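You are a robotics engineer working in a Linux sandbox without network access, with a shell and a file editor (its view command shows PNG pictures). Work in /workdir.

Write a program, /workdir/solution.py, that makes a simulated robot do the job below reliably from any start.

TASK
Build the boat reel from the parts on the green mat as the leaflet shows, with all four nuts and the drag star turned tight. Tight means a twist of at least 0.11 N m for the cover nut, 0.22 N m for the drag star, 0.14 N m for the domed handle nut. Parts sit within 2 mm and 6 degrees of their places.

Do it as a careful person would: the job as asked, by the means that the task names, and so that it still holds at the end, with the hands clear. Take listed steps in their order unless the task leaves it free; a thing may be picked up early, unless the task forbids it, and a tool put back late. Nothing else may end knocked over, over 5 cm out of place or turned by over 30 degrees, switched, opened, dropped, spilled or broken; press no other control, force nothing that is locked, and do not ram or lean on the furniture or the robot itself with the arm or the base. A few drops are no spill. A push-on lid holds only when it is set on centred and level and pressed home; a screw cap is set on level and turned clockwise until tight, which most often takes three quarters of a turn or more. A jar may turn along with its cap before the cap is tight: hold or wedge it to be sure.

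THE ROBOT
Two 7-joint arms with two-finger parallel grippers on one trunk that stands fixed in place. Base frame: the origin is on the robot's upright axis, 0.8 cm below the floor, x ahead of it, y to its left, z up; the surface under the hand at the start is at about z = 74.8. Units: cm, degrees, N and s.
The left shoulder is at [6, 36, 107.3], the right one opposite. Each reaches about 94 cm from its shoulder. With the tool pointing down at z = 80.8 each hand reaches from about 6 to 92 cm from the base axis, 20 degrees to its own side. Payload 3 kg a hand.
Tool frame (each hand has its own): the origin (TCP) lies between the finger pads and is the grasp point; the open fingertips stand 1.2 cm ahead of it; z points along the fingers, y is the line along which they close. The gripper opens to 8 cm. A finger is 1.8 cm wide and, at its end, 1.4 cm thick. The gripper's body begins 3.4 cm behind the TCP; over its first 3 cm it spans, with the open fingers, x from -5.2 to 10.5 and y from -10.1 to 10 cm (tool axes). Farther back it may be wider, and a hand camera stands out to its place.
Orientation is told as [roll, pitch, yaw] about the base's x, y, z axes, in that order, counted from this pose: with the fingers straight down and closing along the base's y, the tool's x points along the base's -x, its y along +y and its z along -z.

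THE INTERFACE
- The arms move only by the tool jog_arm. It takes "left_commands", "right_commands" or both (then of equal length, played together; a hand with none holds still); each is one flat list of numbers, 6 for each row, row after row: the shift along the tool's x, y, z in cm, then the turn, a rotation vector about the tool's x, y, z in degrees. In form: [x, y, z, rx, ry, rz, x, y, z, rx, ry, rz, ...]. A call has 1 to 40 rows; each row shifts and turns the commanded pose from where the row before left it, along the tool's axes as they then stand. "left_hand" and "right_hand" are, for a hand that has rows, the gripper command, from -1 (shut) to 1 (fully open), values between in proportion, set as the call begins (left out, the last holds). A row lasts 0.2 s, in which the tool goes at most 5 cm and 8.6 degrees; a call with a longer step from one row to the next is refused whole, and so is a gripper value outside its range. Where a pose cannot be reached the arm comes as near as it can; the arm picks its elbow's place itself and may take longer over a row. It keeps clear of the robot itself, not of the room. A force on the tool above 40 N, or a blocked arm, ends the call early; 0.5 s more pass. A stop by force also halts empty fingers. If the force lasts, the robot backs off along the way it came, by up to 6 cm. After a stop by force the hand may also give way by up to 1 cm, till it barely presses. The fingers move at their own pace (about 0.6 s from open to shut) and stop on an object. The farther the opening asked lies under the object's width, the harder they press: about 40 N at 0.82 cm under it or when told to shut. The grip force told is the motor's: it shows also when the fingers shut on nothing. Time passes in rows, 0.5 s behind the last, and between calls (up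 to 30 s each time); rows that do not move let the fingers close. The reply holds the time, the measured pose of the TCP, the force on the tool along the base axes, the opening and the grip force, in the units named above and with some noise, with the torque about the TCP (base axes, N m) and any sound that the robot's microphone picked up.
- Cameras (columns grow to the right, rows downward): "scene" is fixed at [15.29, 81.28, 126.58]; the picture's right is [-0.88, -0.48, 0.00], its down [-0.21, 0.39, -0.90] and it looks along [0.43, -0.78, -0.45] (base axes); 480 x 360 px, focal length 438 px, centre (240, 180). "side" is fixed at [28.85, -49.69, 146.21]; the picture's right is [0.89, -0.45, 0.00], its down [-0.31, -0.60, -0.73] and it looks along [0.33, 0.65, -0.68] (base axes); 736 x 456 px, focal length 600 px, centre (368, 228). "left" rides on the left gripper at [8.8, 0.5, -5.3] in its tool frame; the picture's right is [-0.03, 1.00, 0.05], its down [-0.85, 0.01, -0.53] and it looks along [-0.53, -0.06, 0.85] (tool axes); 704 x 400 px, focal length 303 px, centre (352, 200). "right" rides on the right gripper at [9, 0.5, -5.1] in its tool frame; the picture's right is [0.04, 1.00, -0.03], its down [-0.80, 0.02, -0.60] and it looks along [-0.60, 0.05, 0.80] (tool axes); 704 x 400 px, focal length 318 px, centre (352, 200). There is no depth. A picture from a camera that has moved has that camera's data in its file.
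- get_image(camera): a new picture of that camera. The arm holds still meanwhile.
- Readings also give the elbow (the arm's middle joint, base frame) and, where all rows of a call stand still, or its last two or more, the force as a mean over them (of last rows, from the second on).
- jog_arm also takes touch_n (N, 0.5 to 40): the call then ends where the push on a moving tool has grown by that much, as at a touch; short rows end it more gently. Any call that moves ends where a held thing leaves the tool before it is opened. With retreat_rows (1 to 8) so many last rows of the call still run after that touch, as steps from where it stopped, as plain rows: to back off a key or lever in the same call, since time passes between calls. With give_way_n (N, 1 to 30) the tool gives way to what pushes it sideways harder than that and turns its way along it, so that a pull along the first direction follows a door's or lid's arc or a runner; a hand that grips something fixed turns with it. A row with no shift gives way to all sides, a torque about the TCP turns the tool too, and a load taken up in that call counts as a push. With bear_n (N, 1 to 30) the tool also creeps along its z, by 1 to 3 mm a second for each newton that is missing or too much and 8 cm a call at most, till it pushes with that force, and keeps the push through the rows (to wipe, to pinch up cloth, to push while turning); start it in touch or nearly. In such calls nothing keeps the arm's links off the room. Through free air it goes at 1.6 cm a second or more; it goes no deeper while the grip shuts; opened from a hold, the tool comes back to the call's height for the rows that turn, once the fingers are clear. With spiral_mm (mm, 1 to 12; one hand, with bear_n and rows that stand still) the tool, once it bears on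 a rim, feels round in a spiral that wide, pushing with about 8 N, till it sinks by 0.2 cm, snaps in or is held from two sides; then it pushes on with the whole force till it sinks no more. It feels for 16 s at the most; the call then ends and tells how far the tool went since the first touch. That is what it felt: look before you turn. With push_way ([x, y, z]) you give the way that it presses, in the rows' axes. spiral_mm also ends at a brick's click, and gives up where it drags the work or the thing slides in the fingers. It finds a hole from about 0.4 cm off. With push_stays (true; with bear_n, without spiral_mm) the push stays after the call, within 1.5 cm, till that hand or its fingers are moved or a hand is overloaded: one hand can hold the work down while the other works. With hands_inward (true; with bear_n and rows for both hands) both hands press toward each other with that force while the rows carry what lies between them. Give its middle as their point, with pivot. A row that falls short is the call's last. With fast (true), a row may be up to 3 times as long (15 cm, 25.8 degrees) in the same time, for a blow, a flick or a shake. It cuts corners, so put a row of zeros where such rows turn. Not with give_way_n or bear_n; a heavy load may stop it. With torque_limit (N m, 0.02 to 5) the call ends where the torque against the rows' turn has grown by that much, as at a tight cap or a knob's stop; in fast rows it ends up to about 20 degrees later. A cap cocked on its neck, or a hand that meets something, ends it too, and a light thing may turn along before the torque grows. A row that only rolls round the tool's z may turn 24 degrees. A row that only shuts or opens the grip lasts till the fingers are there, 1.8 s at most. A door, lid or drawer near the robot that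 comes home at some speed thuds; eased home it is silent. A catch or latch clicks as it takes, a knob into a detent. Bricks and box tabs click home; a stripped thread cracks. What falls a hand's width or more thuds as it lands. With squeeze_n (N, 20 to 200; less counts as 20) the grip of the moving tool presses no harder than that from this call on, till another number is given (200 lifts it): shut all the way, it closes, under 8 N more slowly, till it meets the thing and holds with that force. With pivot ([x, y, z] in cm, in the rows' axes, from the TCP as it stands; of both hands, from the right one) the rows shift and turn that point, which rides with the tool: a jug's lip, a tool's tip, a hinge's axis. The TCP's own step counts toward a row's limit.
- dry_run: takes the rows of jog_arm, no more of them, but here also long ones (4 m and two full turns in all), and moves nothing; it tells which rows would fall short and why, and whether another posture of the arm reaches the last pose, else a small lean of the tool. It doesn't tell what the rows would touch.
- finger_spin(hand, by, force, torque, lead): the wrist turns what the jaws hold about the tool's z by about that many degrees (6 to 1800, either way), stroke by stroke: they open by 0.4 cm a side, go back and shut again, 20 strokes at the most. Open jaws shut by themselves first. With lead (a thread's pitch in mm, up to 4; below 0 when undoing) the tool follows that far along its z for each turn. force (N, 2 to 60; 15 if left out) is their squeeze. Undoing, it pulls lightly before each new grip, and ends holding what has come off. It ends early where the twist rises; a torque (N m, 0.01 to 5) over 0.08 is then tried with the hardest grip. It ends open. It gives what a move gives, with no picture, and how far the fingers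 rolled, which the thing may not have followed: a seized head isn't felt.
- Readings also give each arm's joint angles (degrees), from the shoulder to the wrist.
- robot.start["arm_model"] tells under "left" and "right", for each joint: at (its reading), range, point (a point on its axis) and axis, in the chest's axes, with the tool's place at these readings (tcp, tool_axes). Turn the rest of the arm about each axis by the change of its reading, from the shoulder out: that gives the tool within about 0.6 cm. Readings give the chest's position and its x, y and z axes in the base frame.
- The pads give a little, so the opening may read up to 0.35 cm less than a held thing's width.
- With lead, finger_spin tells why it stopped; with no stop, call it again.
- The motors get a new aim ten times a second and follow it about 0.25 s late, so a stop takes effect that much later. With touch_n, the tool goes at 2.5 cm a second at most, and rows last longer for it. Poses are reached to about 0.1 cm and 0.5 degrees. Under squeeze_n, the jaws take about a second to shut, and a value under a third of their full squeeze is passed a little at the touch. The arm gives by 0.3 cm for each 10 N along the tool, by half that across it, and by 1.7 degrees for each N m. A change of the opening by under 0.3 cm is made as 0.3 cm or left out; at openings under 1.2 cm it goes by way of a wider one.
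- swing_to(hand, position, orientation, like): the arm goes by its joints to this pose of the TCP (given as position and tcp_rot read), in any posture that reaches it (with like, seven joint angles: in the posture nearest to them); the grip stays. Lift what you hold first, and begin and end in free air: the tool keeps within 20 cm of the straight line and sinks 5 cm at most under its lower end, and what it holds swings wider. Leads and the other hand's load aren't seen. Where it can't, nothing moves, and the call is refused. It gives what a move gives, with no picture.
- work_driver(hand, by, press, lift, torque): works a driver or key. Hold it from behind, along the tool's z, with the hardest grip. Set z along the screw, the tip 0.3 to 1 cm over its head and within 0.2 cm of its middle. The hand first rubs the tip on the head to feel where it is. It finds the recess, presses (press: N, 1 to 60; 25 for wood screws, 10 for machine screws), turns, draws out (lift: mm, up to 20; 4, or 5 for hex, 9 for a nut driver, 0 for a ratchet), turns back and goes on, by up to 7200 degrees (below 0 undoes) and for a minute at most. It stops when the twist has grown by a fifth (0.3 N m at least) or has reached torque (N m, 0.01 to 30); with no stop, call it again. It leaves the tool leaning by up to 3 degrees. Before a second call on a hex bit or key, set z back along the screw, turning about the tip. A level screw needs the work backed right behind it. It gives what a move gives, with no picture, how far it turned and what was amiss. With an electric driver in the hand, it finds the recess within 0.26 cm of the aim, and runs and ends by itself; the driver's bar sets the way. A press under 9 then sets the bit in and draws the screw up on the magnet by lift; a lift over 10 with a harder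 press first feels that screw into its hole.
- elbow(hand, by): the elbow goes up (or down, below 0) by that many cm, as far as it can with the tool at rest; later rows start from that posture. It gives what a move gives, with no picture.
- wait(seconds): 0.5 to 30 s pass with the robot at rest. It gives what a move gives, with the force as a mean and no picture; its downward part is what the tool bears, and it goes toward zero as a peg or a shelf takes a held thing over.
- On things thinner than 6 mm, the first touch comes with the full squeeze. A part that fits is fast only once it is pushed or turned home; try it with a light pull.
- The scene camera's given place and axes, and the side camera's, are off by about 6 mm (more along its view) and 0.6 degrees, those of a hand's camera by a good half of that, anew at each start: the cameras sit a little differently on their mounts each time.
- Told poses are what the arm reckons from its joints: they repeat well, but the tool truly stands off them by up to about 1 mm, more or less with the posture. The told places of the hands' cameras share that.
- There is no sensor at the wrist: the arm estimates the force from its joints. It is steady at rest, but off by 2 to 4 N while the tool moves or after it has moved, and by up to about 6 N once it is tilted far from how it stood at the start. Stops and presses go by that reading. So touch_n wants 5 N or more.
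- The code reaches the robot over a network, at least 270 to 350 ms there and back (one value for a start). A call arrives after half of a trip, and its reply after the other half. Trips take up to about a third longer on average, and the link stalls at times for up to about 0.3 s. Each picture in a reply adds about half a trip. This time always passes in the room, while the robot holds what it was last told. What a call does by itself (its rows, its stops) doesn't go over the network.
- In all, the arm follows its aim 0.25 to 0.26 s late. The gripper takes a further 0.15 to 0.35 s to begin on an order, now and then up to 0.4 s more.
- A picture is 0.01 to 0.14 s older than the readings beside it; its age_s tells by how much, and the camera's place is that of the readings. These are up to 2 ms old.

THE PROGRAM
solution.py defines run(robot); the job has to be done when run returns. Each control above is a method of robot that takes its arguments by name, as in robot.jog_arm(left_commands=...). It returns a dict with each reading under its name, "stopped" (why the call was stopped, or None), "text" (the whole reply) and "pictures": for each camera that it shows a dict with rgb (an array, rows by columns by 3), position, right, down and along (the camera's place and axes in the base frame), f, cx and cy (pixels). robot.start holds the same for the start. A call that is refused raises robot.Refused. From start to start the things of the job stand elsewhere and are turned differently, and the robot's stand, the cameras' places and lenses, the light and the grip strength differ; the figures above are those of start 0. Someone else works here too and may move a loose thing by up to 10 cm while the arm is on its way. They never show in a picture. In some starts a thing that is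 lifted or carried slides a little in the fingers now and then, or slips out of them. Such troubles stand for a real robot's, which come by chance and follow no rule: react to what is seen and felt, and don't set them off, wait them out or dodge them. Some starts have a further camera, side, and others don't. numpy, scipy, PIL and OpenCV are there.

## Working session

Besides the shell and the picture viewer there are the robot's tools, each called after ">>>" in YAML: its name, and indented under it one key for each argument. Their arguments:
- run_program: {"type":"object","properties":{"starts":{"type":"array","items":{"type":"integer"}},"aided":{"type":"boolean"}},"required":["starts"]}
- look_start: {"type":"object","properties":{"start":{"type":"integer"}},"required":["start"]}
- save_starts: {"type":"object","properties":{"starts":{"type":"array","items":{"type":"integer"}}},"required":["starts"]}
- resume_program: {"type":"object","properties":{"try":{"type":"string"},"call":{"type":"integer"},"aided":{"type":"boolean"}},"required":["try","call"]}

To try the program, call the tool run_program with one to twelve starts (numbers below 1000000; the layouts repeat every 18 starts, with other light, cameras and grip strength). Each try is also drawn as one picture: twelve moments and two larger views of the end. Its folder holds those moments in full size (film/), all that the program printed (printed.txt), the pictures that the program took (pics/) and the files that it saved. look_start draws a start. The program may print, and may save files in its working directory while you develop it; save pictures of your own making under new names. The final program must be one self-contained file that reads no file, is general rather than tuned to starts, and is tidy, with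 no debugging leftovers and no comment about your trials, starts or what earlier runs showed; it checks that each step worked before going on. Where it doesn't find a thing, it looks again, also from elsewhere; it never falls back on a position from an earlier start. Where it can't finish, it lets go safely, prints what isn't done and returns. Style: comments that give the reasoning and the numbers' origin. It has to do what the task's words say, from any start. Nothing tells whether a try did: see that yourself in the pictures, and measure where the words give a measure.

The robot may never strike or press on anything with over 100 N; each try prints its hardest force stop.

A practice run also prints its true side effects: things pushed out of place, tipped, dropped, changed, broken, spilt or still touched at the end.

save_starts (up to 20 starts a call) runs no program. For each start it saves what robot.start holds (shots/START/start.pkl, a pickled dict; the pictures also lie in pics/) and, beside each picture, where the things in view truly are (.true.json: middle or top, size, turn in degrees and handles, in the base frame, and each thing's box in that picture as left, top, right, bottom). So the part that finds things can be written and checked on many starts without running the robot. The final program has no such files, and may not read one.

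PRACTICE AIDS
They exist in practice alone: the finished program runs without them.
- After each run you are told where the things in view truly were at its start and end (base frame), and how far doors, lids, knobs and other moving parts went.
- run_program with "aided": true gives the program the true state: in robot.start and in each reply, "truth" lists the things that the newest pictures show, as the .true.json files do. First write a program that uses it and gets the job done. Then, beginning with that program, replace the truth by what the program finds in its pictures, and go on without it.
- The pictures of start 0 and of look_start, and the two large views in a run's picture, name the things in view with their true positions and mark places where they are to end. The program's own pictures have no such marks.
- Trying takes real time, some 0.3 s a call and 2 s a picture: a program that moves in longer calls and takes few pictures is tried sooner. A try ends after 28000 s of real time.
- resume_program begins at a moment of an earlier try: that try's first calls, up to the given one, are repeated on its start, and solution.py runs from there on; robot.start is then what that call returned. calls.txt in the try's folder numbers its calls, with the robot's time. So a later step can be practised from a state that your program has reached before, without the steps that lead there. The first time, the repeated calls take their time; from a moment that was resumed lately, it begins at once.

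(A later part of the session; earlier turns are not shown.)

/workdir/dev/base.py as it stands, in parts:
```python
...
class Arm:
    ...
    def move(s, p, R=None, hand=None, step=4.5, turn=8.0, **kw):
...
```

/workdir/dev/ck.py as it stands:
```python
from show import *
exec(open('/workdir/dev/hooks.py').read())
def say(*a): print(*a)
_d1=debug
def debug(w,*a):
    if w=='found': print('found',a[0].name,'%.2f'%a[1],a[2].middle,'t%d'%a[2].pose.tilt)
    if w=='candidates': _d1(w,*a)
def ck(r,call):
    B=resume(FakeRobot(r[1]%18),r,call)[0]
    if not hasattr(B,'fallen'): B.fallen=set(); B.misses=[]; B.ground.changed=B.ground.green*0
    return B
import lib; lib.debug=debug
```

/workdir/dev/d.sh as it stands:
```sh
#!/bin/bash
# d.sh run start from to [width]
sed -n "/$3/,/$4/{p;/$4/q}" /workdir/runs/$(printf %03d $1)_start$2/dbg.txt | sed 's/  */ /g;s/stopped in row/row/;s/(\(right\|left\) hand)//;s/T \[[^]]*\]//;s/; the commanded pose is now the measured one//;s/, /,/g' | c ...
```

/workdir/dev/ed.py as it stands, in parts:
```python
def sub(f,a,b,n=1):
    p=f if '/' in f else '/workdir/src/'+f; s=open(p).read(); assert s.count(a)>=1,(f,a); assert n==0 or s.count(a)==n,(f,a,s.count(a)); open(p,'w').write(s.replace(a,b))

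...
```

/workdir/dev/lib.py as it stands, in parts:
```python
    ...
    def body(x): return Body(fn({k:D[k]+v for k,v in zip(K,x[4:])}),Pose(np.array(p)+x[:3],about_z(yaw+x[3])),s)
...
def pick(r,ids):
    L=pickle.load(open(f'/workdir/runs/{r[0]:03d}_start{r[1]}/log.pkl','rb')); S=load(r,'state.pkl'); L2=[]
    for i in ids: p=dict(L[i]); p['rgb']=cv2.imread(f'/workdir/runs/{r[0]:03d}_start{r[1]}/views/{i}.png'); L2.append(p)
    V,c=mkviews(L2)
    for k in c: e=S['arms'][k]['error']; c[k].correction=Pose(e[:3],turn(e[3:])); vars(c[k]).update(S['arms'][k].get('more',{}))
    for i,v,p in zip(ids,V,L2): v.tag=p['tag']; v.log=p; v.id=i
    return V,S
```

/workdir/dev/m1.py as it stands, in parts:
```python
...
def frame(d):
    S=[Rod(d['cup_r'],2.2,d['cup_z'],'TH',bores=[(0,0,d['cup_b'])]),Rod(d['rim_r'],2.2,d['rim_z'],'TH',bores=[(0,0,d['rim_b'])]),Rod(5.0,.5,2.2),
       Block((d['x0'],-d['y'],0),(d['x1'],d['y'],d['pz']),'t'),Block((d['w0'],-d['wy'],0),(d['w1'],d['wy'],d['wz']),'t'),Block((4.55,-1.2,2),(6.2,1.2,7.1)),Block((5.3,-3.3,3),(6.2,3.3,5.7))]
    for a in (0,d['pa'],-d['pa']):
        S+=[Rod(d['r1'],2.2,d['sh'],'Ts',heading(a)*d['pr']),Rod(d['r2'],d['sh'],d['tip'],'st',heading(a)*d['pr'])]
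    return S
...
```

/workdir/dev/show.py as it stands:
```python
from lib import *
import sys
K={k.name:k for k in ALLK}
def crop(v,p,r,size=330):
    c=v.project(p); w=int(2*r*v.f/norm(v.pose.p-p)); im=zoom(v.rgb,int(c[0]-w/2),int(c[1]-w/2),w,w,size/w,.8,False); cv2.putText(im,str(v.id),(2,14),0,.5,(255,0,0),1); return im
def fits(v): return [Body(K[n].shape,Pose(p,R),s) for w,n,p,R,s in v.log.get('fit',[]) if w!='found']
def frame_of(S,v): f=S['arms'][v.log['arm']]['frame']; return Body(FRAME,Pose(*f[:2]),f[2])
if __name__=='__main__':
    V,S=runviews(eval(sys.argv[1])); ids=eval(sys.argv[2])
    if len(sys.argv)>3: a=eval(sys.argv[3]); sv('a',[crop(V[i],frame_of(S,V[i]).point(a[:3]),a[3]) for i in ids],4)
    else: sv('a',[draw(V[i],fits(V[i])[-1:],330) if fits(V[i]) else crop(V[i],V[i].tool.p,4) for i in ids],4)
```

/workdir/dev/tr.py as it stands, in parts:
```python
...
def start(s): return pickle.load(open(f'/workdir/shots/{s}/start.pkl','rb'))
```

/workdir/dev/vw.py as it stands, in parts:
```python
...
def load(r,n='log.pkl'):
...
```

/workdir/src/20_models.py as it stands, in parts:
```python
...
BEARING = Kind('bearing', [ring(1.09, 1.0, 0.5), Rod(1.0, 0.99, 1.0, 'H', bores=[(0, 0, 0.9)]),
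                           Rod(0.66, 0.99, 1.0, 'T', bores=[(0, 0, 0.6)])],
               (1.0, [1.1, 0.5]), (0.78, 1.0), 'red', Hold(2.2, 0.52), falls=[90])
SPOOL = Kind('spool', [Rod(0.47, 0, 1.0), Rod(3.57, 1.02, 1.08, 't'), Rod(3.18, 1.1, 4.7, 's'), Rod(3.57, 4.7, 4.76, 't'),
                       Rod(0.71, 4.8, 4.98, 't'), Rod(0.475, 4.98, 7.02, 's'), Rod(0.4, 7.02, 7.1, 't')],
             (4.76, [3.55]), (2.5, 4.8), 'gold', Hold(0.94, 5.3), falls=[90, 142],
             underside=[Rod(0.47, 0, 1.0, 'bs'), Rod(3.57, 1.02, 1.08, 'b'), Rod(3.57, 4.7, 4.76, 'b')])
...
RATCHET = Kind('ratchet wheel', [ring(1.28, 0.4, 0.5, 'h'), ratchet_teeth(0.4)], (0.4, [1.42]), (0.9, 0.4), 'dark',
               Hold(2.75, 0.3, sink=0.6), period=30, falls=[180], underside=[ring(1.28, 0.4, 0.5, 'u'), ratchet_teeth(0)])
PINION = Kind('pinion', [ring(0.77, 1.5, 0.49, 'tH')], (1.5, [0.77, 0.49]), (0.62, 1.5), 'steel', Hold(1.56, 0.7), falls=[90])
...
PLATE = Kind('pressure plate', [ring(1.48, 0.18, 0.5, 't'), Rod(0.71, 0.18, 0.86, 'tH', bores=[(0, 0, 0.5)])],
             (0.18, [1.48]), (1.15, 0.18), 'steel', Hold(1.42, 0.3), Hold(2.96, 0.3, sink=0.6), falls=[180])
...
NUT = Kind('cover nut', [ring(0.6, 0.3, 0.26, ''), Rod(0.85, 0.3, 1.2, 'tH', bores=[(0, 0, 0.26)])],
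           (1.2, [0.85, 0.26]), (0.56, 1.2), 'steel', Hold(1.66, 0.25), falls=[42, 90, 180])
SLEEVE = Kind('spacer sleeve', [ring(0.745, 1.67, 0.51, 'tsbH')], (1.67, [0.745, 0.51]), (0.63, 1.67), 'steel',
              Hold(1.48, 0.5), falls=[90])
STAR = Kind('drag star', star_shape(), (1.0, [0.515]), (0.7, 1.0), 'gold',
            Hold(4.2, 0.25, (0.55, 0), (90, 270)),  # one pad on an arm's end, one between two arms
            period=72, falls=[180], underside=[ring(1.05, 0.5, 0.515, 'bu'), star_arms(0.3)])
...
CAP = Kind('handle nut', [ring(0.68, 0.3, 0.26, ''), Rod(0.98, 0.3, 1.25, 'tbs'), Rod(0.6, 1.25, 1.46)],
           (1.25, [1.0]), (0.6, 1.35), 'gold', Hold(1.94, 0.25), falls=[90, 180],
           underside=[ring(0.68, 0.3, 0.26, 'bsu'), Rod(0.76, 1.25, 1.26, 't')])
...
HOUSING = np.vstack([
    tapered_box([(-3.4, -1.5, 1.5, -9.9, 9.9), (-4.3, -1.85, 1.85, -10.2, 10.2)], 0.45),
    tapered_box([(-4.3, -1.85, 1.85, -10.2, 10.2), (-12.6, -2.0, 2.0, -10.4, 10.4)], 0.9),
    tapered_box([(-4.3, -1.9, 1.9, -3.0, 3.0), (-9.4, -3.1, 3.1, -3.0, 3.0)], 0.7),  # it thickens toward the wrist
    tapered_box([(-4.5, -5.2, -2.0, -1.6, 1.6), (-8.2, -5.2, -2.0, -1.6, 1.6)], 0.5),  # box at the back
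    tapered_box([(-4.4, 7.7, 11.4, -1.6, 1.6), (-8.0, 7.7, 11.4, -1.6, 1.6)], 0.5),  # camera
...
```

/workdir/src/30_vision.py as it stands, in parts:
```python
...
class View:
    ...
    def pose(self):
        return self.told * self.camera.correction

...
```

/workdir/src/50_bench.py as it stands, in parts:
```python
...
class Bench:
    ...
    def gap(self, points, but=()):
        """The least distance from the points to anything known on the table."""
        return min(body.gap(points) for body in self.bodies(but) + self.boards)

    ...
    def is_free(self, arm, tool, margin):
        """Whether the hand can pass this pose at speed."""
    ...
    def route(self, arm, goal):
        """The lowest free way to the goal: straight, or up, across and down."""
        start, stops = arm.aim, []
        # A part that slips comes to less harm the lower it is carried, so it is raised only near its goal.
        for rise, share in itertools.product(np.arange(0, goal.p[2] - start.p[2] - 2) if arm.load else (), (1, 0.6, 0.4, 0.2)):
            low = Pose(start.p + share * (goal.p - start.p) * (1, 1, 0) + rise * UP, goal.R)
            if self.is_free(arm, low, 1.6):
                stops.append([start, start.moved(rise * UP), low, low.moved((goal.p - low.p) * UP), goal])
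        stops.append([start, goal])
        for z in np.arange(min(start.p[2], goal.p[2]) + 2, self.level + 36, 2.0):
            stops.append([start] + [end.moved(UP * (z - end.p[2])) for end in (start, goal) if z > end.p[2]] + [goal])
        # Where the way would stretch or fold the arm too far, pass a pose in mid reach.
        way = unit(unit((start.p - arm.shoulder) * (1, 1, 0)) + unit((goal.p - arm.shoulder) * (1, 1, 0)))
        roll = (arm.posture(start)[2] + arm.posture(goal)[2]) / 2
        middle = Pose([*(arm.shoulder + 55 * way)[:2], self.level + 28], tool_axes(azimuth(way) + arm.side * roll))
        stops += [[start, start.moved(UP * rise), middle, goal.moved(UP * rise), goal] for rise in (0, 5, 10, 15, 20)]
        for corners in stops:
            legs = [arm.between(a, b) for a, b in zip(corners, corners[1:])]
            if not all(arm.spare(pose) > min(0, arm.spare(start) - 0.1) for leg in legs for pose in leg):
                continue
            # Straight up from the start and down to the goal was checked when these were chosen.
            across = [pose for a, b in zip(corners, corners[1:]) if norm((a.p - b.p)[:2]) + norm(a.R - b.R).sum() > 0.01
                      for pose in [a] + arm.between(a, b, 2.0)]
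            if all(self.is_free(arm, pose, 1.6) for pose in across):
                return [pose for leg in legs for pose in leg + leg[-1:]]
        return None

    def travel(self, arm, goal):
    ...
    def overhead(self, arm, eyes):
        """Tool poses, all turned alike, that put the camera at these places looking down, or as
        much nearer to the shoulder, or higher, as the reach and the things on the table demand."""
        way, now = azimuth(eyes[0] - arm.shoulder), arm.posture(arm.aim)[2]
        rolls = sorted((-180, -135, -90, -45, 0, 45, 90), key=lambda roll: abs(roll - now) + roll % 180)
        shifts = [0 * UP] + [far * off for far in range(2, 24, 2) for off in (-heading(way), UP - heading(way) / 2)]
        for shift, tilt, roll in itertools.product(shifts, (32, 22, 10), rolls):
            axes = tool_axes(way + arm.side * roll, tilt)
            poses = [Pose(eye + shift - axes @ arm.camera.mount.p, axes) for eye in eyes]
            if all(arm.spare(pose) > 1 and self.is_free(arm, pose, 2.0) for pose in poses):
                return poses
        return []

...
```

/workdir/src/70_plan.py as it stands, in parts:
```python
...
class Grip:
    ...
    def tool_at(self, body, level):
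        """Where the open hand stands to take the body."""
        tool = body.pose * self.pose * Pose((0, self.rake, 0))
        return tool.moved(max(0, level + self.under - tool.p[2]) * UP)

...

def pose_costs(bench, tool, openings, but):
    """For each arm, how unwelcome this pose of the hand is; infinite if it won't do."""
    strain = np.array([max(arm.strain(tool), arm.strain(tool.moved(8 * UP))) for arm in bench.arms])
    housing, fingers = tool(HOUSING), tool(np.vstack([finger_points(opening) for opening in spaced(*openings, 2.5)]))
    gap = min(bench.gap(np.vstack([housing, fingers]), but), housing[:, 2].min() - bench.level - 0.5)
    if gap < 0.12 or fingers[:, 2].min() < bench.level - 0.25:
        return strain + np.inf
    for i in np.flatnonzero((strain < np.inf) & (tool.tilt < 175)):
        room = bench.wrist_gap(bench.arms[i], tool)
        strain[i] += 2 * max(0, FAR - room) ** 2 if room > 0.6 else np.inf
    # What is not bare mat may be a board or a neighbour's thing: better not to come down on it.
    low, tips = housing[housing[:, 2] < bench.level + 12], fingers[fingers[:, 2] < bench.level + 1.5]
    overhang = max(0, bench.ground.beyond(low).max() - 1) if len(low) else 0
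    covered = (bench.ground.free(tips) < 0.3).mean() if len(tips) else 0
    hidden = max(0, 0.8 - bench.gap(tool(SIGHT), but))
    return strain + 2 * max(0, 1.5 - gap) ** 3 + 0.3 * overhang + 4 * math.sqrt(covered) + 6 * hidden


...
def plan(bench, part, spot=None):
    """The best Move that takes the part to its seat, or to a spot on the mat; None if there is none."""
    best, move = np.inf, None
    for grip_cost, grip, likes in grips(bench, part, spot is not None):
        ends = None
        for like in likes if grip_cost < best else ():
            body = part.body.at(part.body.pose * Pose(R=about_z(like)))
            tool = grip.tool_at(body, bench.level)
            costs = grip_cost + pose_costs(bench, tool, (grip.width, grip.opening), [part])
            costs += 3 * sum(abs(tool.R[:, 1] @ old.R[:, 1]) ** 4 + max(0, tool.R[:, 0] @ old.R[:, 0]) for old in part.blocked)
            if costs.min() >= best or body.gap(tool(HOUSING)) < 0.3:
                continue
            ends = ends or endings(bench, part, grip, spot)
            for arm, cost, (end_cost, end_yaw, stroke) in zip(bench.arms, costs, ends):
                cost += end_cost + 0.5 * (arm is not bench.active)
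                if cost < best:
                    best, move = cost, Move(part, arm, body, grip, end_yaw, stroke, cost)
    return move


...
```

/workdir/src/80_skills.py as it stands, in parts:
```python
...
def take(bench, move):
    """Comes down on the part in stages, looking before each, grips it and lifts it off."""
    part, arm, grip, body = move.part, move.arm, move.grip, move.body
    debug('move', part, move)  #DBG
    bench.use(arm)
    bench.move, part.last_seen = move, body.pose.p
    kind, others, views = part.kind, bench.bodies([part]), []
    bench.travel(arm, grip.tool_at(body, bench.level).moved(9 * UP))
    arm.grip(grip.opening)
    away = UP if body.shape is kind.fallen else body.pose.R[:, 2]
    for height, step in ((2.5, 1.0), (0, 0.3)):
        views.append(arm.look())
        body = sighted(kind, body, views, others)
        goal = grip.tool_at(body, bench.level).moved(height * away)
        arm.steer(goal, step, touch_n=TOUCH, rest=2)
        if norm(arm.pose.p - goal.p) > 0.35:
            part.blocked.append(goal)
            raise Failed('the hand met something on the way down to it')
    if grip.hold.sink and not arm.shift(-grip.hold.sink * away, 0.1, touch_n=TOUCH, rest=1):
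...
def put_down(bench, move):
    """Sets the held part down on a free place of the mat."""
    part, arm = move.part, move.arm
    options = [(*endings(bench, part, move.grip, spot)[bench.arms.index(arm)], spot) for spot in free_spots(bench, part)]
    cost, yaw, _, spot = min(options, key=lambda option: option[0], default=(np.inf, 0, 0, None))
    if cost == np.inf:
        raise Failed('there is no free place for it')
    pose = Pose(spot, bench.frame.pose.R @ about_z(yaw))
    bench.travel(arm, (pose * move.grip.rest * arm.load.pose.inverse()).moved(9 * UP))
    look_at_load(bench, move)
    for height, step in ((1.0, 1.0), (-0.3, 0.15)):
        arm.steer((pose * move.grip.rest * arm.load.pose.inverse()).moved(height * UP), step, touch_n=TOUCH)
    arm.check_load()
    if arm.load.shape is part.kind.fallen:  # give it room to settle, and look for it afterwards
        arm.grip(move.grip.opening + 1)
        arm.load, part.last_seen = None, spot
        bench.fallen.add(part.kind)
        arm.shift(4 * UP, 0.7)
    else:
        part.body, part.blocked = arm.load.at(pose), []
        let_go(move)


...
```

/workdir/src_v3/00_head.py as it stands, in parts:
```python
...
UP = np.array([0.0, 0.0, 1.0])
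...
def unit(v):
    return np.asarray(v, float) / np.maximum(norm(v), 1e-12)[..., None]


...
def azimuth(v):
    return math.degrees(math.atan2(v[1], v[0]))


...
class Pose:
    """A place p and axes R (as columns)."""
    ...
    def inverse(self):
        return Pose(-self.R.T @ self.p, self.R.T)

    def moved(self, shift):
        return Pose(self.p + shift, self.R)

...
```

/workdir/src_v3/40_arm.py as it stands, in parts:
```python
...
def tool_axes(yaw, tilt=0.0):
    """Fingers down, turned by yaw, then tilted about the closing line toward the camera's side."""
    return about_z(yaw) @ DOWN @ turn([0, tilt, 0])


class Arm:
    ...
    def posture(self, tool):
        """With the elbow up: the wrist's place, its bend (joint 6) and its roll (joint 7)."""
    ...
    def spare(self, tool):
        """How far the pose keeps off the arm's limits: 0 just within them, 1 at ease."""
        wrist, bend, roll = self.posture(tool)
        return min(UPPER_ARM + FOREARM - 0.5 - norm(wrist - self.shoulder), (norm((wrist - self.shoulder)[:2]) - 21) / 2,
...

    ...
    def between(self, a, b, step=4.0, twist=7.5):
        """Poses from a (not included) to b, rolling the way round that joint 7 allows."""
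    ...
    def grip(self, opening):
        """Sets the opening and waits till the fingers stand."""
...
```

```bash
cd /workdir/dev; ./d.sh 28 10 "DROPPED cover nut" "DROPPED spacer" 150 | grep -v "^ \[" | head -40; echo; ./d.sh 28 10 "DROPPED spacer" "zzzz" 170 | head -50; ls ../runs/028_start10/ck ../runs/028_start47/ck
```

```text
DROPPED cover nut [45.5 7.9 0.7] t40
CHECKPOINT 11 169 1129s cpu 204s 295MB
 cand cover nut 0.88 [46.6 -9.4] t1 lo0.1; 0.86 [45.5 7.8] t38 lo-0.1; 0.86 [45.5 7.8] t38 lo-0.1; 0.85 [45.5 7.8] t38 lo-0.1; 0.85 [45.5 7.8] t38 lo-
 found 58 cover nut 0.86 [45.46 8.21 73.66] t39 err [ 0.05 -0.05 0.28] t40
MOVE cover nut ('left','cost 13.2 tilt 46 rake 0.0 yaw 277 stroke 0')
 sighted 59 cover nut 0.88 [45.37 8.24 73.66] t40 err [-0.03 -0.02 0.28] t40
 sighted 60 cover nut 0.79 [45.38 8.28 73.89] t40 err [-0.02 0.01 0.5 ] t40
 sighted 61 cover nut 0.78 [45.4 8.26 73.79] t40 err [-0.01 -0.01 0.41] t40
 gripped 62 cover nut 0.69 w -0.13 load [-0.13 -0.01 0.09] err [ 0.21 -0.03 -0.23] t40
 held 63 cover nut 0.75 err [ 0.01 0.01 -0.25] t35
 cand cover nut 0.85 [46.6 -9.4] t1 lo0.0; 0.81 [46.6 -9.4] t3 lo0.0; 0.79 [52.6 6. ] t0 lo0.4; 0.78 [52.8 5.2] t6 lo1.6; 0.74 [52.6 6.1] t31 lo0.5;
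 found 66 cover nut 0.69 [52.8 5.14 74.94] t6 err [ 0.29 -1.09 1.57] t0
MOVE cover nut ('right','cost 1.4 tilt 0 rake 0.0 yaw -170 stroke 0')
 sighted 67 cover nut 0.84 [51.77 5.64 74.94] t0 err [-0.73 -0.66 1.64] t0
 sighted 68 cover nut 0.14 [52.24 6.04 73.88] t0 err [-0.26 -0.26 0.58] t0
FAILED it is not where it was seen before
CHECKPOINT 11 205 1295s cpu 239s 295MB
 cand cover nut 0.88 [46.7 -9.3] t0 lo0.2; 0.68 [62.5 22.5] t174 lo0.1; 0.68 [46.5 -9.6] t37 lo0.0; 0.56 [62.8 23.1] t100 lo-0.1; 0.53 [46.8 -9.1] t15
 placed 72 cover nut -0.23 rise 0.91 lean 0.2 err [ 5.85 -2.01 11.46] t0
 placed 73 cover nut -0.02 rise -0.20 lean 0.7 err [ 5.92 -1.95 10.36] t0
 placed 74 cover nut -0.17 rise -0.20 lean 0.2 err [ 6.06 -1.97 10.36] t0
FAILED the right hand found no way
CHECKPOINT 11 233 1363s cpu 247s 295MB
 cand cover nut 0.89 [52.5 6.2] t2 lo0.0; 0.88 [46.6 -9.4] t0 lo0.2; 0.88 [46.6 -9.3] t2 lo0.2; 0.84 [52.6 6.3] t6 lo0.0; 0.80 [46.6 -9.4] t0 lo0.1;
 placed 85 cover nut -0.23 rise 0.91 lean 0.3 err [ 5.86 -2.02 11.46] t0
 placed 86 cover nut -0.03 rise -0.20 lean 0.7 err [ 5.93 -1.95 10.36] t0
 placed 87 cover nut -0.29 rise -0.20 lean 0.3 err [ 6.03 -1.84 10.36] t0
FAILED the right hand found no way
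CHECKPOINT 11 261 1422s cpu 257s 295MB
 cand cover nut 0.89 [52.5 6.3] t1 lo-0.0; 0.88 [46.6 -9.4] t0 lo0.0; 0.88 [46.6 -9.4] t0 lo0.1; 0.84 [52.6 6.3] t4 lo-0.0; 0.80 [46.6 -9.4] t0 lo0.0;
 placed 98 cover nut -0.21 rise 0.91 lean 0.2 err [ 5.86 -2.01 11.46] t0
 placed 99 cover nut 0.02 rise -0.20 lean 1.3 err [ 5.91 -1.94 10.35] t0
 placed 100 cover nut -0.14 rise -0.15 lean 0.4 err [ 6.07 -1.96 10.41] t0
FAILED the right hand found no way
MOVE spacer sleeve ('left','cost 5.3 tilt 0 rake 0.0 yaw -150 stroke 0')
 sighted 108 spacer sleeve 0.89 [72.33 11.09 73.28] t0 err [ 0.03 -0.01 -0.02] t0
 sighted 109 spacer sleeve 0.87 [72.37 11.09 73.21] t0 err [ 0.07 -0.01 -0.09] t0
 sighted 110 spacer sleeve 0.71 [72.34 11.09 73.25] t0 err [ 0.04 -0.01 -0.05] t0
 gripped 111 spacer sleeve 0.72 w -0.10 load [ 0. -0. 0.02] err [-0.08 0.01 0.05] t0
DROPPED spacer sleeve [42.6 9.6 0.6] t90

DROPPED spacer sleeve [42.6 9.6 0.6] t90
CHECKPOINT 12 308 1516s cpu 275s 295MB
 [309] l [53.38,11.02,87.8] [-0.3,32.2,-27.8] F [0.4,-1.6,2.2]  w 3.46 0.0 
 [311] l [42.26,4.04,87.83] [-0.3,31.9,-41.1] F [0.1,-1.2,1.5]  w 3.46 0.1 
 [313] l [53.98,1.56,87.81] [-0.1,32.2,6.3] F [-0.3,-1.6,2.7]  w 3.46 0.1 
 cand spacer sleeve 0.73 [42.6 9.6] t92 lo-0.1; 0.59 [46.5 -9.7] t30 lo-0.2; 0.56 [ 42. -15.8] t19 lo0.1; 0.49 [46.5 -9.7] t29 lo-0.2; 0.45 [ 41.8 -15.4] t2 lo0.4;
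 found 114 spacer sleeve 0.73 [41.95 10.13 74.12] t93 err [-0.01 0. 0.3 ] t90
 cand cover nut 0.88 [46.6 -9.4] t1 lo0.1; 0.74 [46.5 -9.7] t27 lo-0.2; 0.70 [62.4 22.5] t173 lo0.1; 0.68 [62.2 22.7] t172 lo-0.0; 0.66 [62.6 23.1] t48 lo-0.2;
MOVE spacer sleeve ('left','cost 7.1 tilt -20 rake 0.0 yaw 337 stroke 0')
 [315] l [42.85,9.55,83.97] [0.1,-20.1,140.4] F [0.6,-1.2,2.7]  w 3.46 0.2 
 [317] l {'left_hand': -0.31} [42.85,9.55,83.94] [0.1,-20.1,140.4] F [0.6,-1.0,2.8]  w 2.74 0.1 
 sighted 115 spacer sleeve 0.80 [41.89 10.24 74.12] t94 err [-0.07 0.12 0.27] t90
 [319] l {'touch_n': 6} [42.61,9.57,77.38] [-0.1,-21.3,140.8] F [0.1,-0.5,2.4]  w 2.74 0.0 
 sighted 116 spacer sleeve 0.69 [41.86 10.24 74.03] t90 err [-0.09 0.13 0.28] t90
 [321] l {'touch_n': 6} [42.57,9.67,74.85] [-0.1,-17.5,142.1] F [0.3,0.1,2.7]  w 2.74 0.1 
 sighted 117 spacer sleeve 0.33 [41.89 10.21 74.04] t89 err [-0.06 0.09 0.31] t90
 [323] l {'left_hand': -1.0} [42.57,9.67,74.85] [-0.1,-17.5,142.1] F [0.5,0.1,2.6]  w 1.37 44.0 
 gripped 118 spacer sleeve 0.57 w -0.10 load [ 0.08 0.01 -0.03] err [-0.11 0.02 -0.29] t90
 [325] l [42.58,9.67,77.3] [-0.1,-17.4,142.1] F [0.4,-0.8,1.5]  w 1.37 44.1 
 [326] l [43.04,7.96,87.31] [-12.4,-19.2,-143.2] F [0.7,-1.7,0.7]  w 0.0 34.1 heard: thud | row 14 : the held thing left the tool
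 [327] l [43.05,8.0,87.31] [-12.3,-19.3,-143.2] F [1.0,-2.3,0.7]  w 0.0 33.7 heard: thud
FAILED it slipped out of the fingers
 [328] l {'left_hand': -0.43} [43.05,7.99,87.31] [-12.3,-19.3,-143.2] F [0.9,-2.2,0.9]  w 2.32 0.1 
 [329] l [43.02,7.99,91.32] [-12.3,-19.2,-143.2] F [0.7,-2.1,2.0]  w 2.32 0.0 
CHECKPOINT 12 329 1583s cpu 292s 295MB
 [330] l [50.61,11.73,87.86] [0.0,32.0,-28.2] F [0.4,-0.5,3.3]  w 2.32 0.0 
 [332] l [40.74,8.06,87.84] [-0.1,32.0,2.0] F [0.6,-1.0,0.7]  w 2.32 0.2 
 [334] l [51.24,2.22,87.82] [0.0,32.0,5.1] F [0.6,-1.8,1.3]  w 2.32 0.2 
 cand spacer sleeve 0.60 [46.6 -9.6] t31 lo-0.1; 0.57 [52. 6.] t19 lo1.9; 0.45 [51.8 5.7] t0 lo2.1; 0.45 [51.7 5.6] t0 lo2.7; 0.38 [ 51.1 -14.9] t33 lo-0.5;
 cand cover nut 0.63 [62.4 22.8] t41 lo0.3; 0.57 [62.5 23. ] t177 lo-0.2; 0.54 [61.8 22.4] t1 lo0.9; 0.47 [62.5 22.8] t90 lo0.8; 0.43 [ 50.9 -14.4] t165 lo0.2;
 [336] l [64.83,14.39,91.6] [0.1,32.2,-19.9] F [0.3,-2.2,1.4]  w 2.32 0.0 
 [338] l [56.42,5.54,91.59] [-0.1,31.9,-31.2] F [0.7,-0.3,2.1]  w 2.32 0.2 
 [340] l [65.08,0.92,91.6] [0.2,32.0,11.6] F [-1.2,-2.1,1.5]  w 2.32 0.1 
 placed 122 spacer sleeve -0.22 rise 1.11 lean 0.8 err [41.89 1.99 80.35] t90
 placed 123 spacer sleeve 0.65 rise -0.20 lean 7.1 err [41.87 1.89 78.97] t90
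 placed 124 spacer sleeve 0.03 rise 3.78 lean 3.4 err [41.98 1.99 82.97] t90
../runs/028_start10/ck:
108
124
144
169
205
233
261
308
329
68

../runs/028_start47/ck:
111
124
130
136
159
214
245
275
305
355
69
```

```bash
cd /workdir/dev; ./d.sh 28 47 "DROPPED drag star" "FAILED" 170 | head -40; ./d.sh 28 10 "DROPPED handle nut" "DROPPED cover" 150 | head -70
```

```text
DROPPED drag star [63.5 14.1 1.2] t34
CHECKPOINT 13 111 540s cpu 74s 296MB
 [112] l [66.56,13.39,88.61] [-0.2,32.1,-20.2] F [0.0,0.0,1.6]  w 5.95 0.1 
 [114] l [55.59,6.47,88.65] [-0.2,32.2,-30.2] F [1.5,-0.8,2.1]  w 5.95 0.1 
 [116] l [67.04,4.38,88.58] [-0.3,32.1,14.8] F [0.8,1.0,2.4]  w 5.95 0.1 
 cand drag star 0.60 [63.3 14.1] t33 lo0.0; 0.22 [63.1 14.3] t3 lo0.2; -0.14 [55.3 4.2] t2 lo2.1; -0.22 [54. 3.5] t3 lo2.0; -0.47 [56.6 4. ] t51 lo-0.9;
 found 38 drag star 0.60 [63.08 13.93 75.67] t33 err [ 0.02 -0.01 1.08] t34
MOVE drag star ('left','cost 10.1 tilt 30 rake 0.0 yaw -18 stroke 0')
 [118] l [64.2,14.12,86.25] [9.5,-2.4,-155.6] F [-0.4,-1.0,1.7]  w 5.95 0.0 
 [120] l {'left_hand': 0.31} [64.19,14.12,86.26] [9.5,-2.4,-155.6] F [-0.8,-0.4,1.7]  w 5.25 0.1 
 sighted 39 drag star 0.71 [63.22 13.95 75.67] t33 err [0.15 0.02 1.07] t34
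 [122] l {'touch_n': 6} [64.67,14.6,82.78] [10.2,-1.7,-155.6] F [-0.7,-0.5,2.0]  w 5.25 0.1 row 5 : TOUCH
FAILED the hand met something on the way down to it
DROPPED handle nut [ 52.2 -17.4 0.7] t180
CHECKPOINT 15 108 647s cpu 117s 295MB
 [109] r [59.79,-4.05,86.91] [0.0,32.3,30.7] F [0.0,-1.9,0.8]  w 3.91 0.0 
 [111] r [45.84,-7.58,86.89] [0.1,32.1,75.9] F [-0.9,-0.1,-0.4]  w 3.91 0.0 
 [113] r [51.37,-14.5,86.95] [0.0,31.7,109.2] F [-0.3,-1.2,-0.2]  w 3.91 0.1 
 cand handle nut 0.86 [ 52.2 -17.4] t3 lo-0.1; 0.86 [ 52.2 -17.4] t4 lo-0.1; 0.76 [ 52.2 -17.3] t40 lo-0.0; 0.76 [ 52.2 -17.3] t40 lo-0.1; 0.75 [ 52.2
 found 38 handle nut 0.86 [ 52.22 -17.43 73.24] t4 err [ 0. 0.02 -0.11] t180
MOVE handle nut ('right','cost 13.6 tilt 38 rake 2.3 yaw -30 stroke 0')
 [115] r [50.65,-15.63,83.98] [-0.1,38.1,60.0] F [0.9,-0.3,-0.1]  w 3.91 0.0 
 [116] r {'right_hand': 0.98} [50.64,-15.62,83.99] [-0.1,38.1,60.0] F [0.8,-0.3,-0.1]  w 7.9 0.0 
 sighted 39 handle nut 0.85 [ 52.23 -17.4 73.24] t0 err [ 0.03 0. -0.06] t180
 [118] r {'touch_n': 6} [50.6,-15.6,77.48] [-0.1,38.0,60.0] F [0.0,0.6,0.6]  w 7.9 0.0 
 sighted 40 handle nut 0.81 [ 52.15 -17.43 73.49] t0 err [-0.05 -0.03 0.19] t180
 [120] r {'touch_n': 6} [50.48,-15.7,75.26] [-0.1,38.0,60.0] F [0.8,0.2,-1.2]  w 7.9 0.0 
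 sighted 41 handle nut 0.74 [ 52.15 -17.43 73.41] t0 err [-0.05 -0.03 0.11] t180
 cand handle nut 0.79 [ 52.2 -17.4] t1 lo0.1; 0.73 [ 52.2 -17.4] t175 lo0.1;
 [122] r {'right_hand': -1.0} [50.45,-15.65,75.27] [0.4,37.9,60.4] F [0.3,-0.4,1.7]  w 0.0 33.2 
FAILED the fingers did not close on it
 [123] r {'right_hand': -0.32} [50.45,-15.65,75.27] [0.4,37.9,60.4] F [0.3,-0.4,1.7]  w 2.7 0.1 
 [124] r [50.46,-15.63,79.22] [0.4,37.9,60.4] F [-0.1,-2.9,-0.1]  w 2.7 0.0 
CHECKPOINT 15 124 773s cpu 139s 295MB
 [125] r [53.32,-6.5,86.88] [0.1,31.9,116.4] F [-1.3,-2.3,1.6]  w 2.7 0.1 
 [127] r [41.58,-9.77,89.7] [0.0,9.9,115.3] F [1.0,-0.6,-0.1]  w 2.7 0.0 
 [129] r [46.49,-19.65,93.69] [0.1,9.8,148.9] F [0.4,-3.1,-1.1]  w 2.7 0.0 
 cand handle nut 0.82 [ 49.6 -18.4] t5 lo-0.1; 0.81 [ 49.6 -18.4] t7 lo-0.1; 0.81 [ 49.6 -18.4] t7 lo-0.1; 0.81 [ 49.6 -18.4] t7 lo-0.1; 0.72 [ 49.6 -
 found 44 handle nut 0.82 [ 49.57 -18.42 73.27] t6 err [ 0.05 0.05 -0.09] t180
MOVE handle nut ('right','cost 11.7 tilt 38 rake 0.0 yaw 337 stroke 0')
 [131] r [49.65,-18.47,83.96] [0.0,37.9,80.2] F [0.0,-2.3,2.8]  w 2.7 0.1 
 [132] r {'right_hand': -0.19} [49.64,-18.47,83.97] [0.0,37.9,80.2] F [0.0,-2.3,2.9]  w 3.19 0.0 
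 sighted 45 handle nut 0.82 [ 49.55 -18.36 73.27] t0 err [ 0.05 0.04 -0.03] t180
 [134] r {'touch_n': 6} [49.56,-18.36,77.54] [0.0,37.9,80.2] F [-0.3,0.2,1.7]  w 3.19 0.0 
 sighted 46 handle nut 0.78 [ 49.53 -18.44 73.55] t0 err [ 0.03 -0.04 0.25] t180
 [136] r {'touch_n': 6} [49.58,-18.4,75.34] [0.1,38.0,79.7] F [-0.8,-0.9,1.5]  w 3.19 0.0 
 sighted 47 handle nut 0.68 [ 49.53 -18.45 73.57] t0 err [ 0.03 -0.05 0.27] t180
 cand handle nut 0.82 [ 49.5 -18.4] t1 lo0.2; 0.68 [ 49.5 -18.4] t176 lo0.3;
 [138] r {'right_hand': -1.0} [49.58,-18.4,75.34] [0.1,38.0,79.7] F [-0.7,-0.8,1.5]  w 1.79 43.7 
 gripped 48 handle nut 0.47 w -0.14 load [0.25 0.02 0.25] err [0.45 0.03 0.01] t180
 [140] r [49.52,-18.41,77.8] [0.1,38.0,79.7] F [-0.5,-0.9,-1.8]  w 1.79 44.1 
 [141] r [47.84,14.57,101.82] [0.2,37.4,-25.0] F [0.1,1.3,0.6]  w 0.0 34.1 heard: thud | row 22 : the held thing left the tool
 [142] r [47.86,14.58,101.8] [0.2,37.4,-25.0] F [0.1,1.3,0.5]  w 0.0 33.8 
FAILED it slipped out of the fingers
 [143] r {'right_hand': -0.32} [47.86,14.58,101.81] [0.2,37.4,-25.0] F [0.0,1.3,0.5]  w 2.7 0.0 
 [144] r [47.87,14.59,105.91] [0.2,37.3,-25.0] F [-0.7,1.0,0.5]  w 2.7 0.1 
CHECKPOINT 15 144 942s cpu 169s 295MB
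 [145] r [40.34,-60.11,107.32] [-0.2,0.1,-35.1] F [0.0,-1.2,0.5]  w 2.7 0.1 
 [146] l [55.89,19.14,87.63] [-0.4,32.1,-18.7] F [-0.1,-1.1,2.8]  w 1.75 0.0 
 [148] l [44.95,12.05,87.68] [-0.1,31.9,-31.3] F [0.1,-1.0,2.4]  w 1.75 0.1 
 [150] l [55.53,6.08,87.69] [-0.1,32.1,-31.0] F [-0.5,0.3,4.3]  w 1.75 0.1 
 cand handle nut 0.84 [40.6 16.5] t4 lo-0.1; 0.84 [40.6 16.5] t4 lo-0.1; 0.73 [40.6 16.5] t4 lo0.7; 0.72 [62.7 22.9] t47 lo-0.5; 0.71 [40.6 16.5] t169
 found 51 handle nut 0.84 [40.54 16.47 73.28] t5 err [-0. -0.02 -0.07] t0
MOVE cover nut ('left','cost 3.4 tilt 0 rake 0.0 yaw -170 stroke 0')
 [153] l [40.41,-1.08,83.84] [0.1,-0.2,-179.7] F [-0.7,-0.7,2.7]  w 1.75 0.1 
 [155] l {'left_hand': -0.26} [40.42,-1.06,83.85] [0.1,-0.2,-179.6] F [0.3,-0.7,3.1]  w 2.96 0.0 
 sighted 52 cover nut 0.89 [40.14 -1.02 73.32] t0 err [-0.06 0.08 0.02] t0
 [157] l {'touch_n': 6} [40.09,-1.04,77.29] [0.1,-0.2,179.8] F [-0.5,-0.8,3.5]  w 2.96 0.1 
 sighted 53 cover nut 0.86 [40.15 -1.05 73.34] t0 err [-0.05 0.05 0.04] t0
 [159] l {'touch_n': 6} [40.16,-1.02,74.75] [-0.2,0.2,179.8] F [0.8,-0.2,3.3]  w 2.96 0.0 
 sighted 54 cover nut 0.79 [40.13 -1.05 73.31] t0 err [-0.07 0.05 0.01] t0
 [161] l {'left_hand': -1.0} [40.16,-1.02,74.75] [-0.2,0.2,-179.7] F [0.8,-0.1,3.3]  w 1.48 43.3 
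 gripped 55 cover nut 0.79 w -0.17 load [-0.07 0. 0.03] err [-0.11 -0.01 -0.01] t0
 [163] l [40.14,-1.05,77.31] [-0.2,0.2,-179.7] F [0.9,-0.8,1.8]  w 1.48 43.4 
 [164] l [45.61,7.18,84.76] [-0.5,45.9,-80.3] F [-0.2,0.8,4.2]  w 1.48 43.2 
 [165] l {'touch_n': 6} [45.6,7.16,78.8] [-0.5,45.9,-80.4] F [-0.3,1.6,5.3]  w 1.48 44.0 
 [166] l {'left_hand': -0.09} [45.61,7.17,78.81] [-0.5,45.9,-79.9] F [0.2,1.2,5.3]  w 3.61 0.1 
 [167] l {'left_hand': -0.1} [45.61,7.17,78.81] [-0.5,45.9,-79.9] F [0.3,1.4,5.4]  w 3.61 0.1 
 [168] l [45.61,7.19,82.77] [-0.6,45.9,-79.9] F [-0.2,1.0,4.2]  w 3.61 0.1 
DROPPED cover nut [45.5 7.9 0.7] t40
```

```bash
cd /workdir/dev; grep -B1 "FAILED the hand met" ../runs/028_start47/dbg.txt | cut -c1-200; grep -B6 "FAILED the right hand found no way" ../runs/028_start10/dbg.txt | head -7 | cut -c1-330
```

```text
  [122]  l {'touch_n': 6} [64.67, 14.6, 82.78] [10.2, -1.7, -155.6] F [-0.7, -0.5, 2.0] T [0.13, -0.02, -0.11] w 5.25 0.1 stopped in row 5 (left hand): TOUCH
FAILED the hand met something on the way down to it
--
  [128]  l {'touch_n': 6} [64.62, 14.46, 82.12] [9.9, -2.2, -154.7] F [-3.1, -1.6, 2.7] T [0.15, -0.1, 0.08] w 5.25 0.0 stopped in row 6 (left hand): TOUCH
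FAILED the hand met something on the way down to it
--
  [134]  l {'touch_n': 6} [64.62, 14.56, 82.88] [10.6, -2.9, -155.5] F [-0.4, -0.7, 1.9] T [0.12, -0.14, -0.03] w 5.25 0.1 stopped in row 5 (left hand): TOUCH
FAILED the hand met something on the way down to it
--
  [140]  l {'touch_n': 6} [64.65, 14.56, 82.83] [10.4, -2.5, -155.4] F [-1.0, -0.7, 3.6] T [0.17, 0.05, -0.02] w 5.25 0.1 stopped in row 5 (left hand): TOUCH
FAILED the hand met something on the way down to it
  [223]  l  [63.44, 29.78, 90.7] [-0.1, 32.4, -6.2] F [-0.3, -0.7, 2.6] T [0.15, -0.3, -0.06] w 3.91 0.2 
  [225]  l  [50.36, 30.28, 90.77] [-0.1, 32.4, -6.8] F [0.3, -0.6, 1.4] T [0.03, -0.24, 0.08] w 3.91 0.1 
  [227]  l  [48.54, 6.22, 90.8] [-0.2, 32.1, -34.9] F [-0.3, 1.1, 2.9] T [-0.14, -0.33, -0.04] w 3.91 0.0 
  [229]  l  [40.31, 60.15, 107.33] [0.2, 0.1, 35.3] F [0.4, -0.7, 2.0] T [0.16, -0.12, -0.13] w 3.91 0.0 
  [230]  r  [44.56, -7.73, 90.04] [-0.1, 32.3, 76.5] F [-0.1, -1.9, 0.2] T [0.26, -0.07, 0.03] w 3.0 0.0 
  [232]  r  [49.39, -12.59, 90.02] [0.1, 31.7, 158.8] F [-0.7, -2.5, 0.1] T [0.24, 0.05, 0.14] w 3.0 0.1 
FAILED the right hand found no way
```

```bash
cd /workdir/dev; cat > t1.py <<'E'
from ck import *
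B=ck((28,10),233); a=B.arms[1]; print(a.joints,a.posture(a.aim),a.spare(a.aim),B.is_free(a,a.aim,1.6))
for x,y in [(-3,-22),(10,-22)]:
    for g in B.overhead(a,[B.frame.pose([x,y,26])]):
        print(g.p,g.yaw,g.tilt,a.posture(g),a.spare(g),B.route(a,g) is not None)
        print([ (round(a.spare(p),1),B.is_free(a,p,1.6)) for p in a.between(a.aim,g)])
V,S=pick((28,47),[36,37,38,39]); sv('a',[crop(v,np.array([63.5,14.1,76]),12,400) for v in V],4)
E
python3 t1.py
```

```text
[ 13.1   5.4  16.6 143.5 -70.3  27.2 -66.3] (array([ 39.03, -17.27, 109.46]), np.float64(25.952607895237843), np.float64(-66.43228569912316)) 4.988151973809461 True
[ 49.32 -12.61  89.95] -21.081345651172278 148.00000000000003 (array([ 39.  , -17.26, 109.39]), np.float64(25.901162163961942), np.float64(-66.19740844538188)) 4.9752905409904855 True
[(np.float64(5.0), True)]
[ 69.71 -10.1   93.95] -116.14746228271684 148.0 (array([ 67.36,  -3.59, 115.35]), np.float64(98.36026596989974), np.float64(-34.41760664428983)) 1.571498811683341 False
[(np.float64(5.6), np.False_), (np.float64(6.3), np.False_), (np.float64(7.3), np.False_), (np.float64(8.4), np.False_), (np.float64(9.6), np.False_), (np.float64(10.9), np.False_), (np.float64(12.3), np.False_), (np.float64(13.7), np.False_), (np.float64(12.8), np.False_), (np.float64(10.0), np.False_), (np.float64(7.2), np.False_), (np.float64(4.4), True), (np.float64(1.6), True)]
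```

View /workdir/v/a.png

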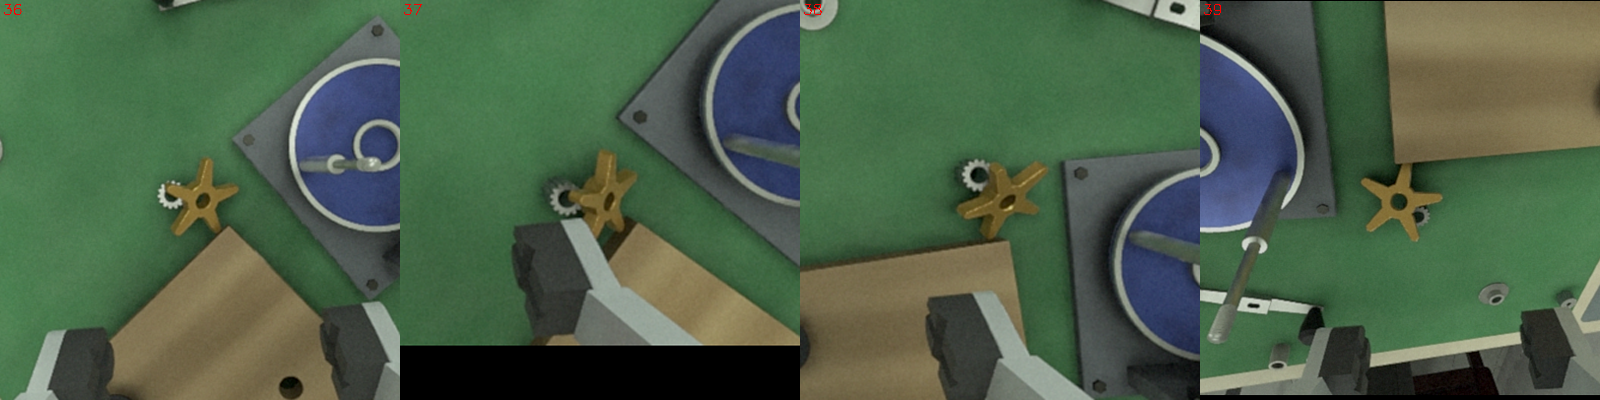

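```bash
cd /workdir/dev; cat > t1.py <<'E'
from ed import *
sub('50_bench.py',"""        middle = Pose([*(arm.shoulder + 55 * way)[:2], self.level + 28], tool_axes(azimuth(way) + arm.side * roll))
        stops += [[start, start.moved(UP * rise), middle, goal.moved(UP * rise), goal] for rise in (0, 5, 10, 15, 20)]
""","""        for height, rise, fall in itertools.product((17, 28), (0, 5, 10, 20), (0, 5, 10, 20)):
            middle = Pose([*(arm.shoulder + 55 * way)[:2], self.level + height], tool_axes(azimuth(way) + arm.side * roll))
            stops.append([start, start.moved(rise * UP), middle, goal.moved(fall * UP), goal])
""")
sub('50_bench.py',"for pose in poses):\n                return poses","for pose in poses) and self.route(arm, poses[0]):\n                return poses")
sub('70_plan.py',"def pose_costs(",'''def way_up(tool):
    """The direction nearest to straight up in which the pads slide along a part, not into it."""
    return unit(UP - tool.R[:, 1] * tool.R[2, 1])


def pose_costs(''')
sub('70_plan.py',"""            if costs.min() >= best or body.gap(tool(HOUSING)) < 0.3:
""","""            if costs.min() >= best or body.gap(tool(HOUSING)) < 0.3 or bench.gap(tool(HOUSING) + 2.5 * way_up(tool)) < 0.12:
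""")
sub('80_skills.py',"""    bench.travel(arm, grip.tool_at(body, bench.level).moved(9 * UP))
    arm.grip(grip.opening)
    away = UP if body.shape is kind.fallen else body.pose.R[:, 2]
""","""    away = way_up(body.pose * grip.pose)
    bench.travel(arm, grip.tool_at(body, bench.level).moved(2.5 * away + 6.5 * UP))
    arm.grip(grip.opening)
""")
sub('80_skills.py',"""    bench.travel(arm, (pose * move.grip.rest * arm.load.pose.inverse()).moved(9 * UP))""","""    bench.travel(arm, (pose * move.grip.rest * arm.load.pose.inverse()).moved(6 * UP))""")
E
python3 t1.py
cat > d1.py <<'E'
def DROPS(rng):
    small=[(k,rng.choice([1,3,6]),rng.uniform(35,60)) for k in (NUT,CAP,SLEEVE,PINION,BEARING)]
    flat=[(k,rng.choice([3,6]),rng.uniform(55,70)) for k in (PLATE,RATCHET,STAR)]+[(SPOOL,10,rng.uniform(15,35))]
    return [flat[i] for i in rng.permutation(4)[:2]]+[small[i] for i in rng.permutation(5)[:3]]
E
./b.sh full.py drop.py d1.py
```

```text
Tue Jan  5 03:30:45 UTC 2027
```

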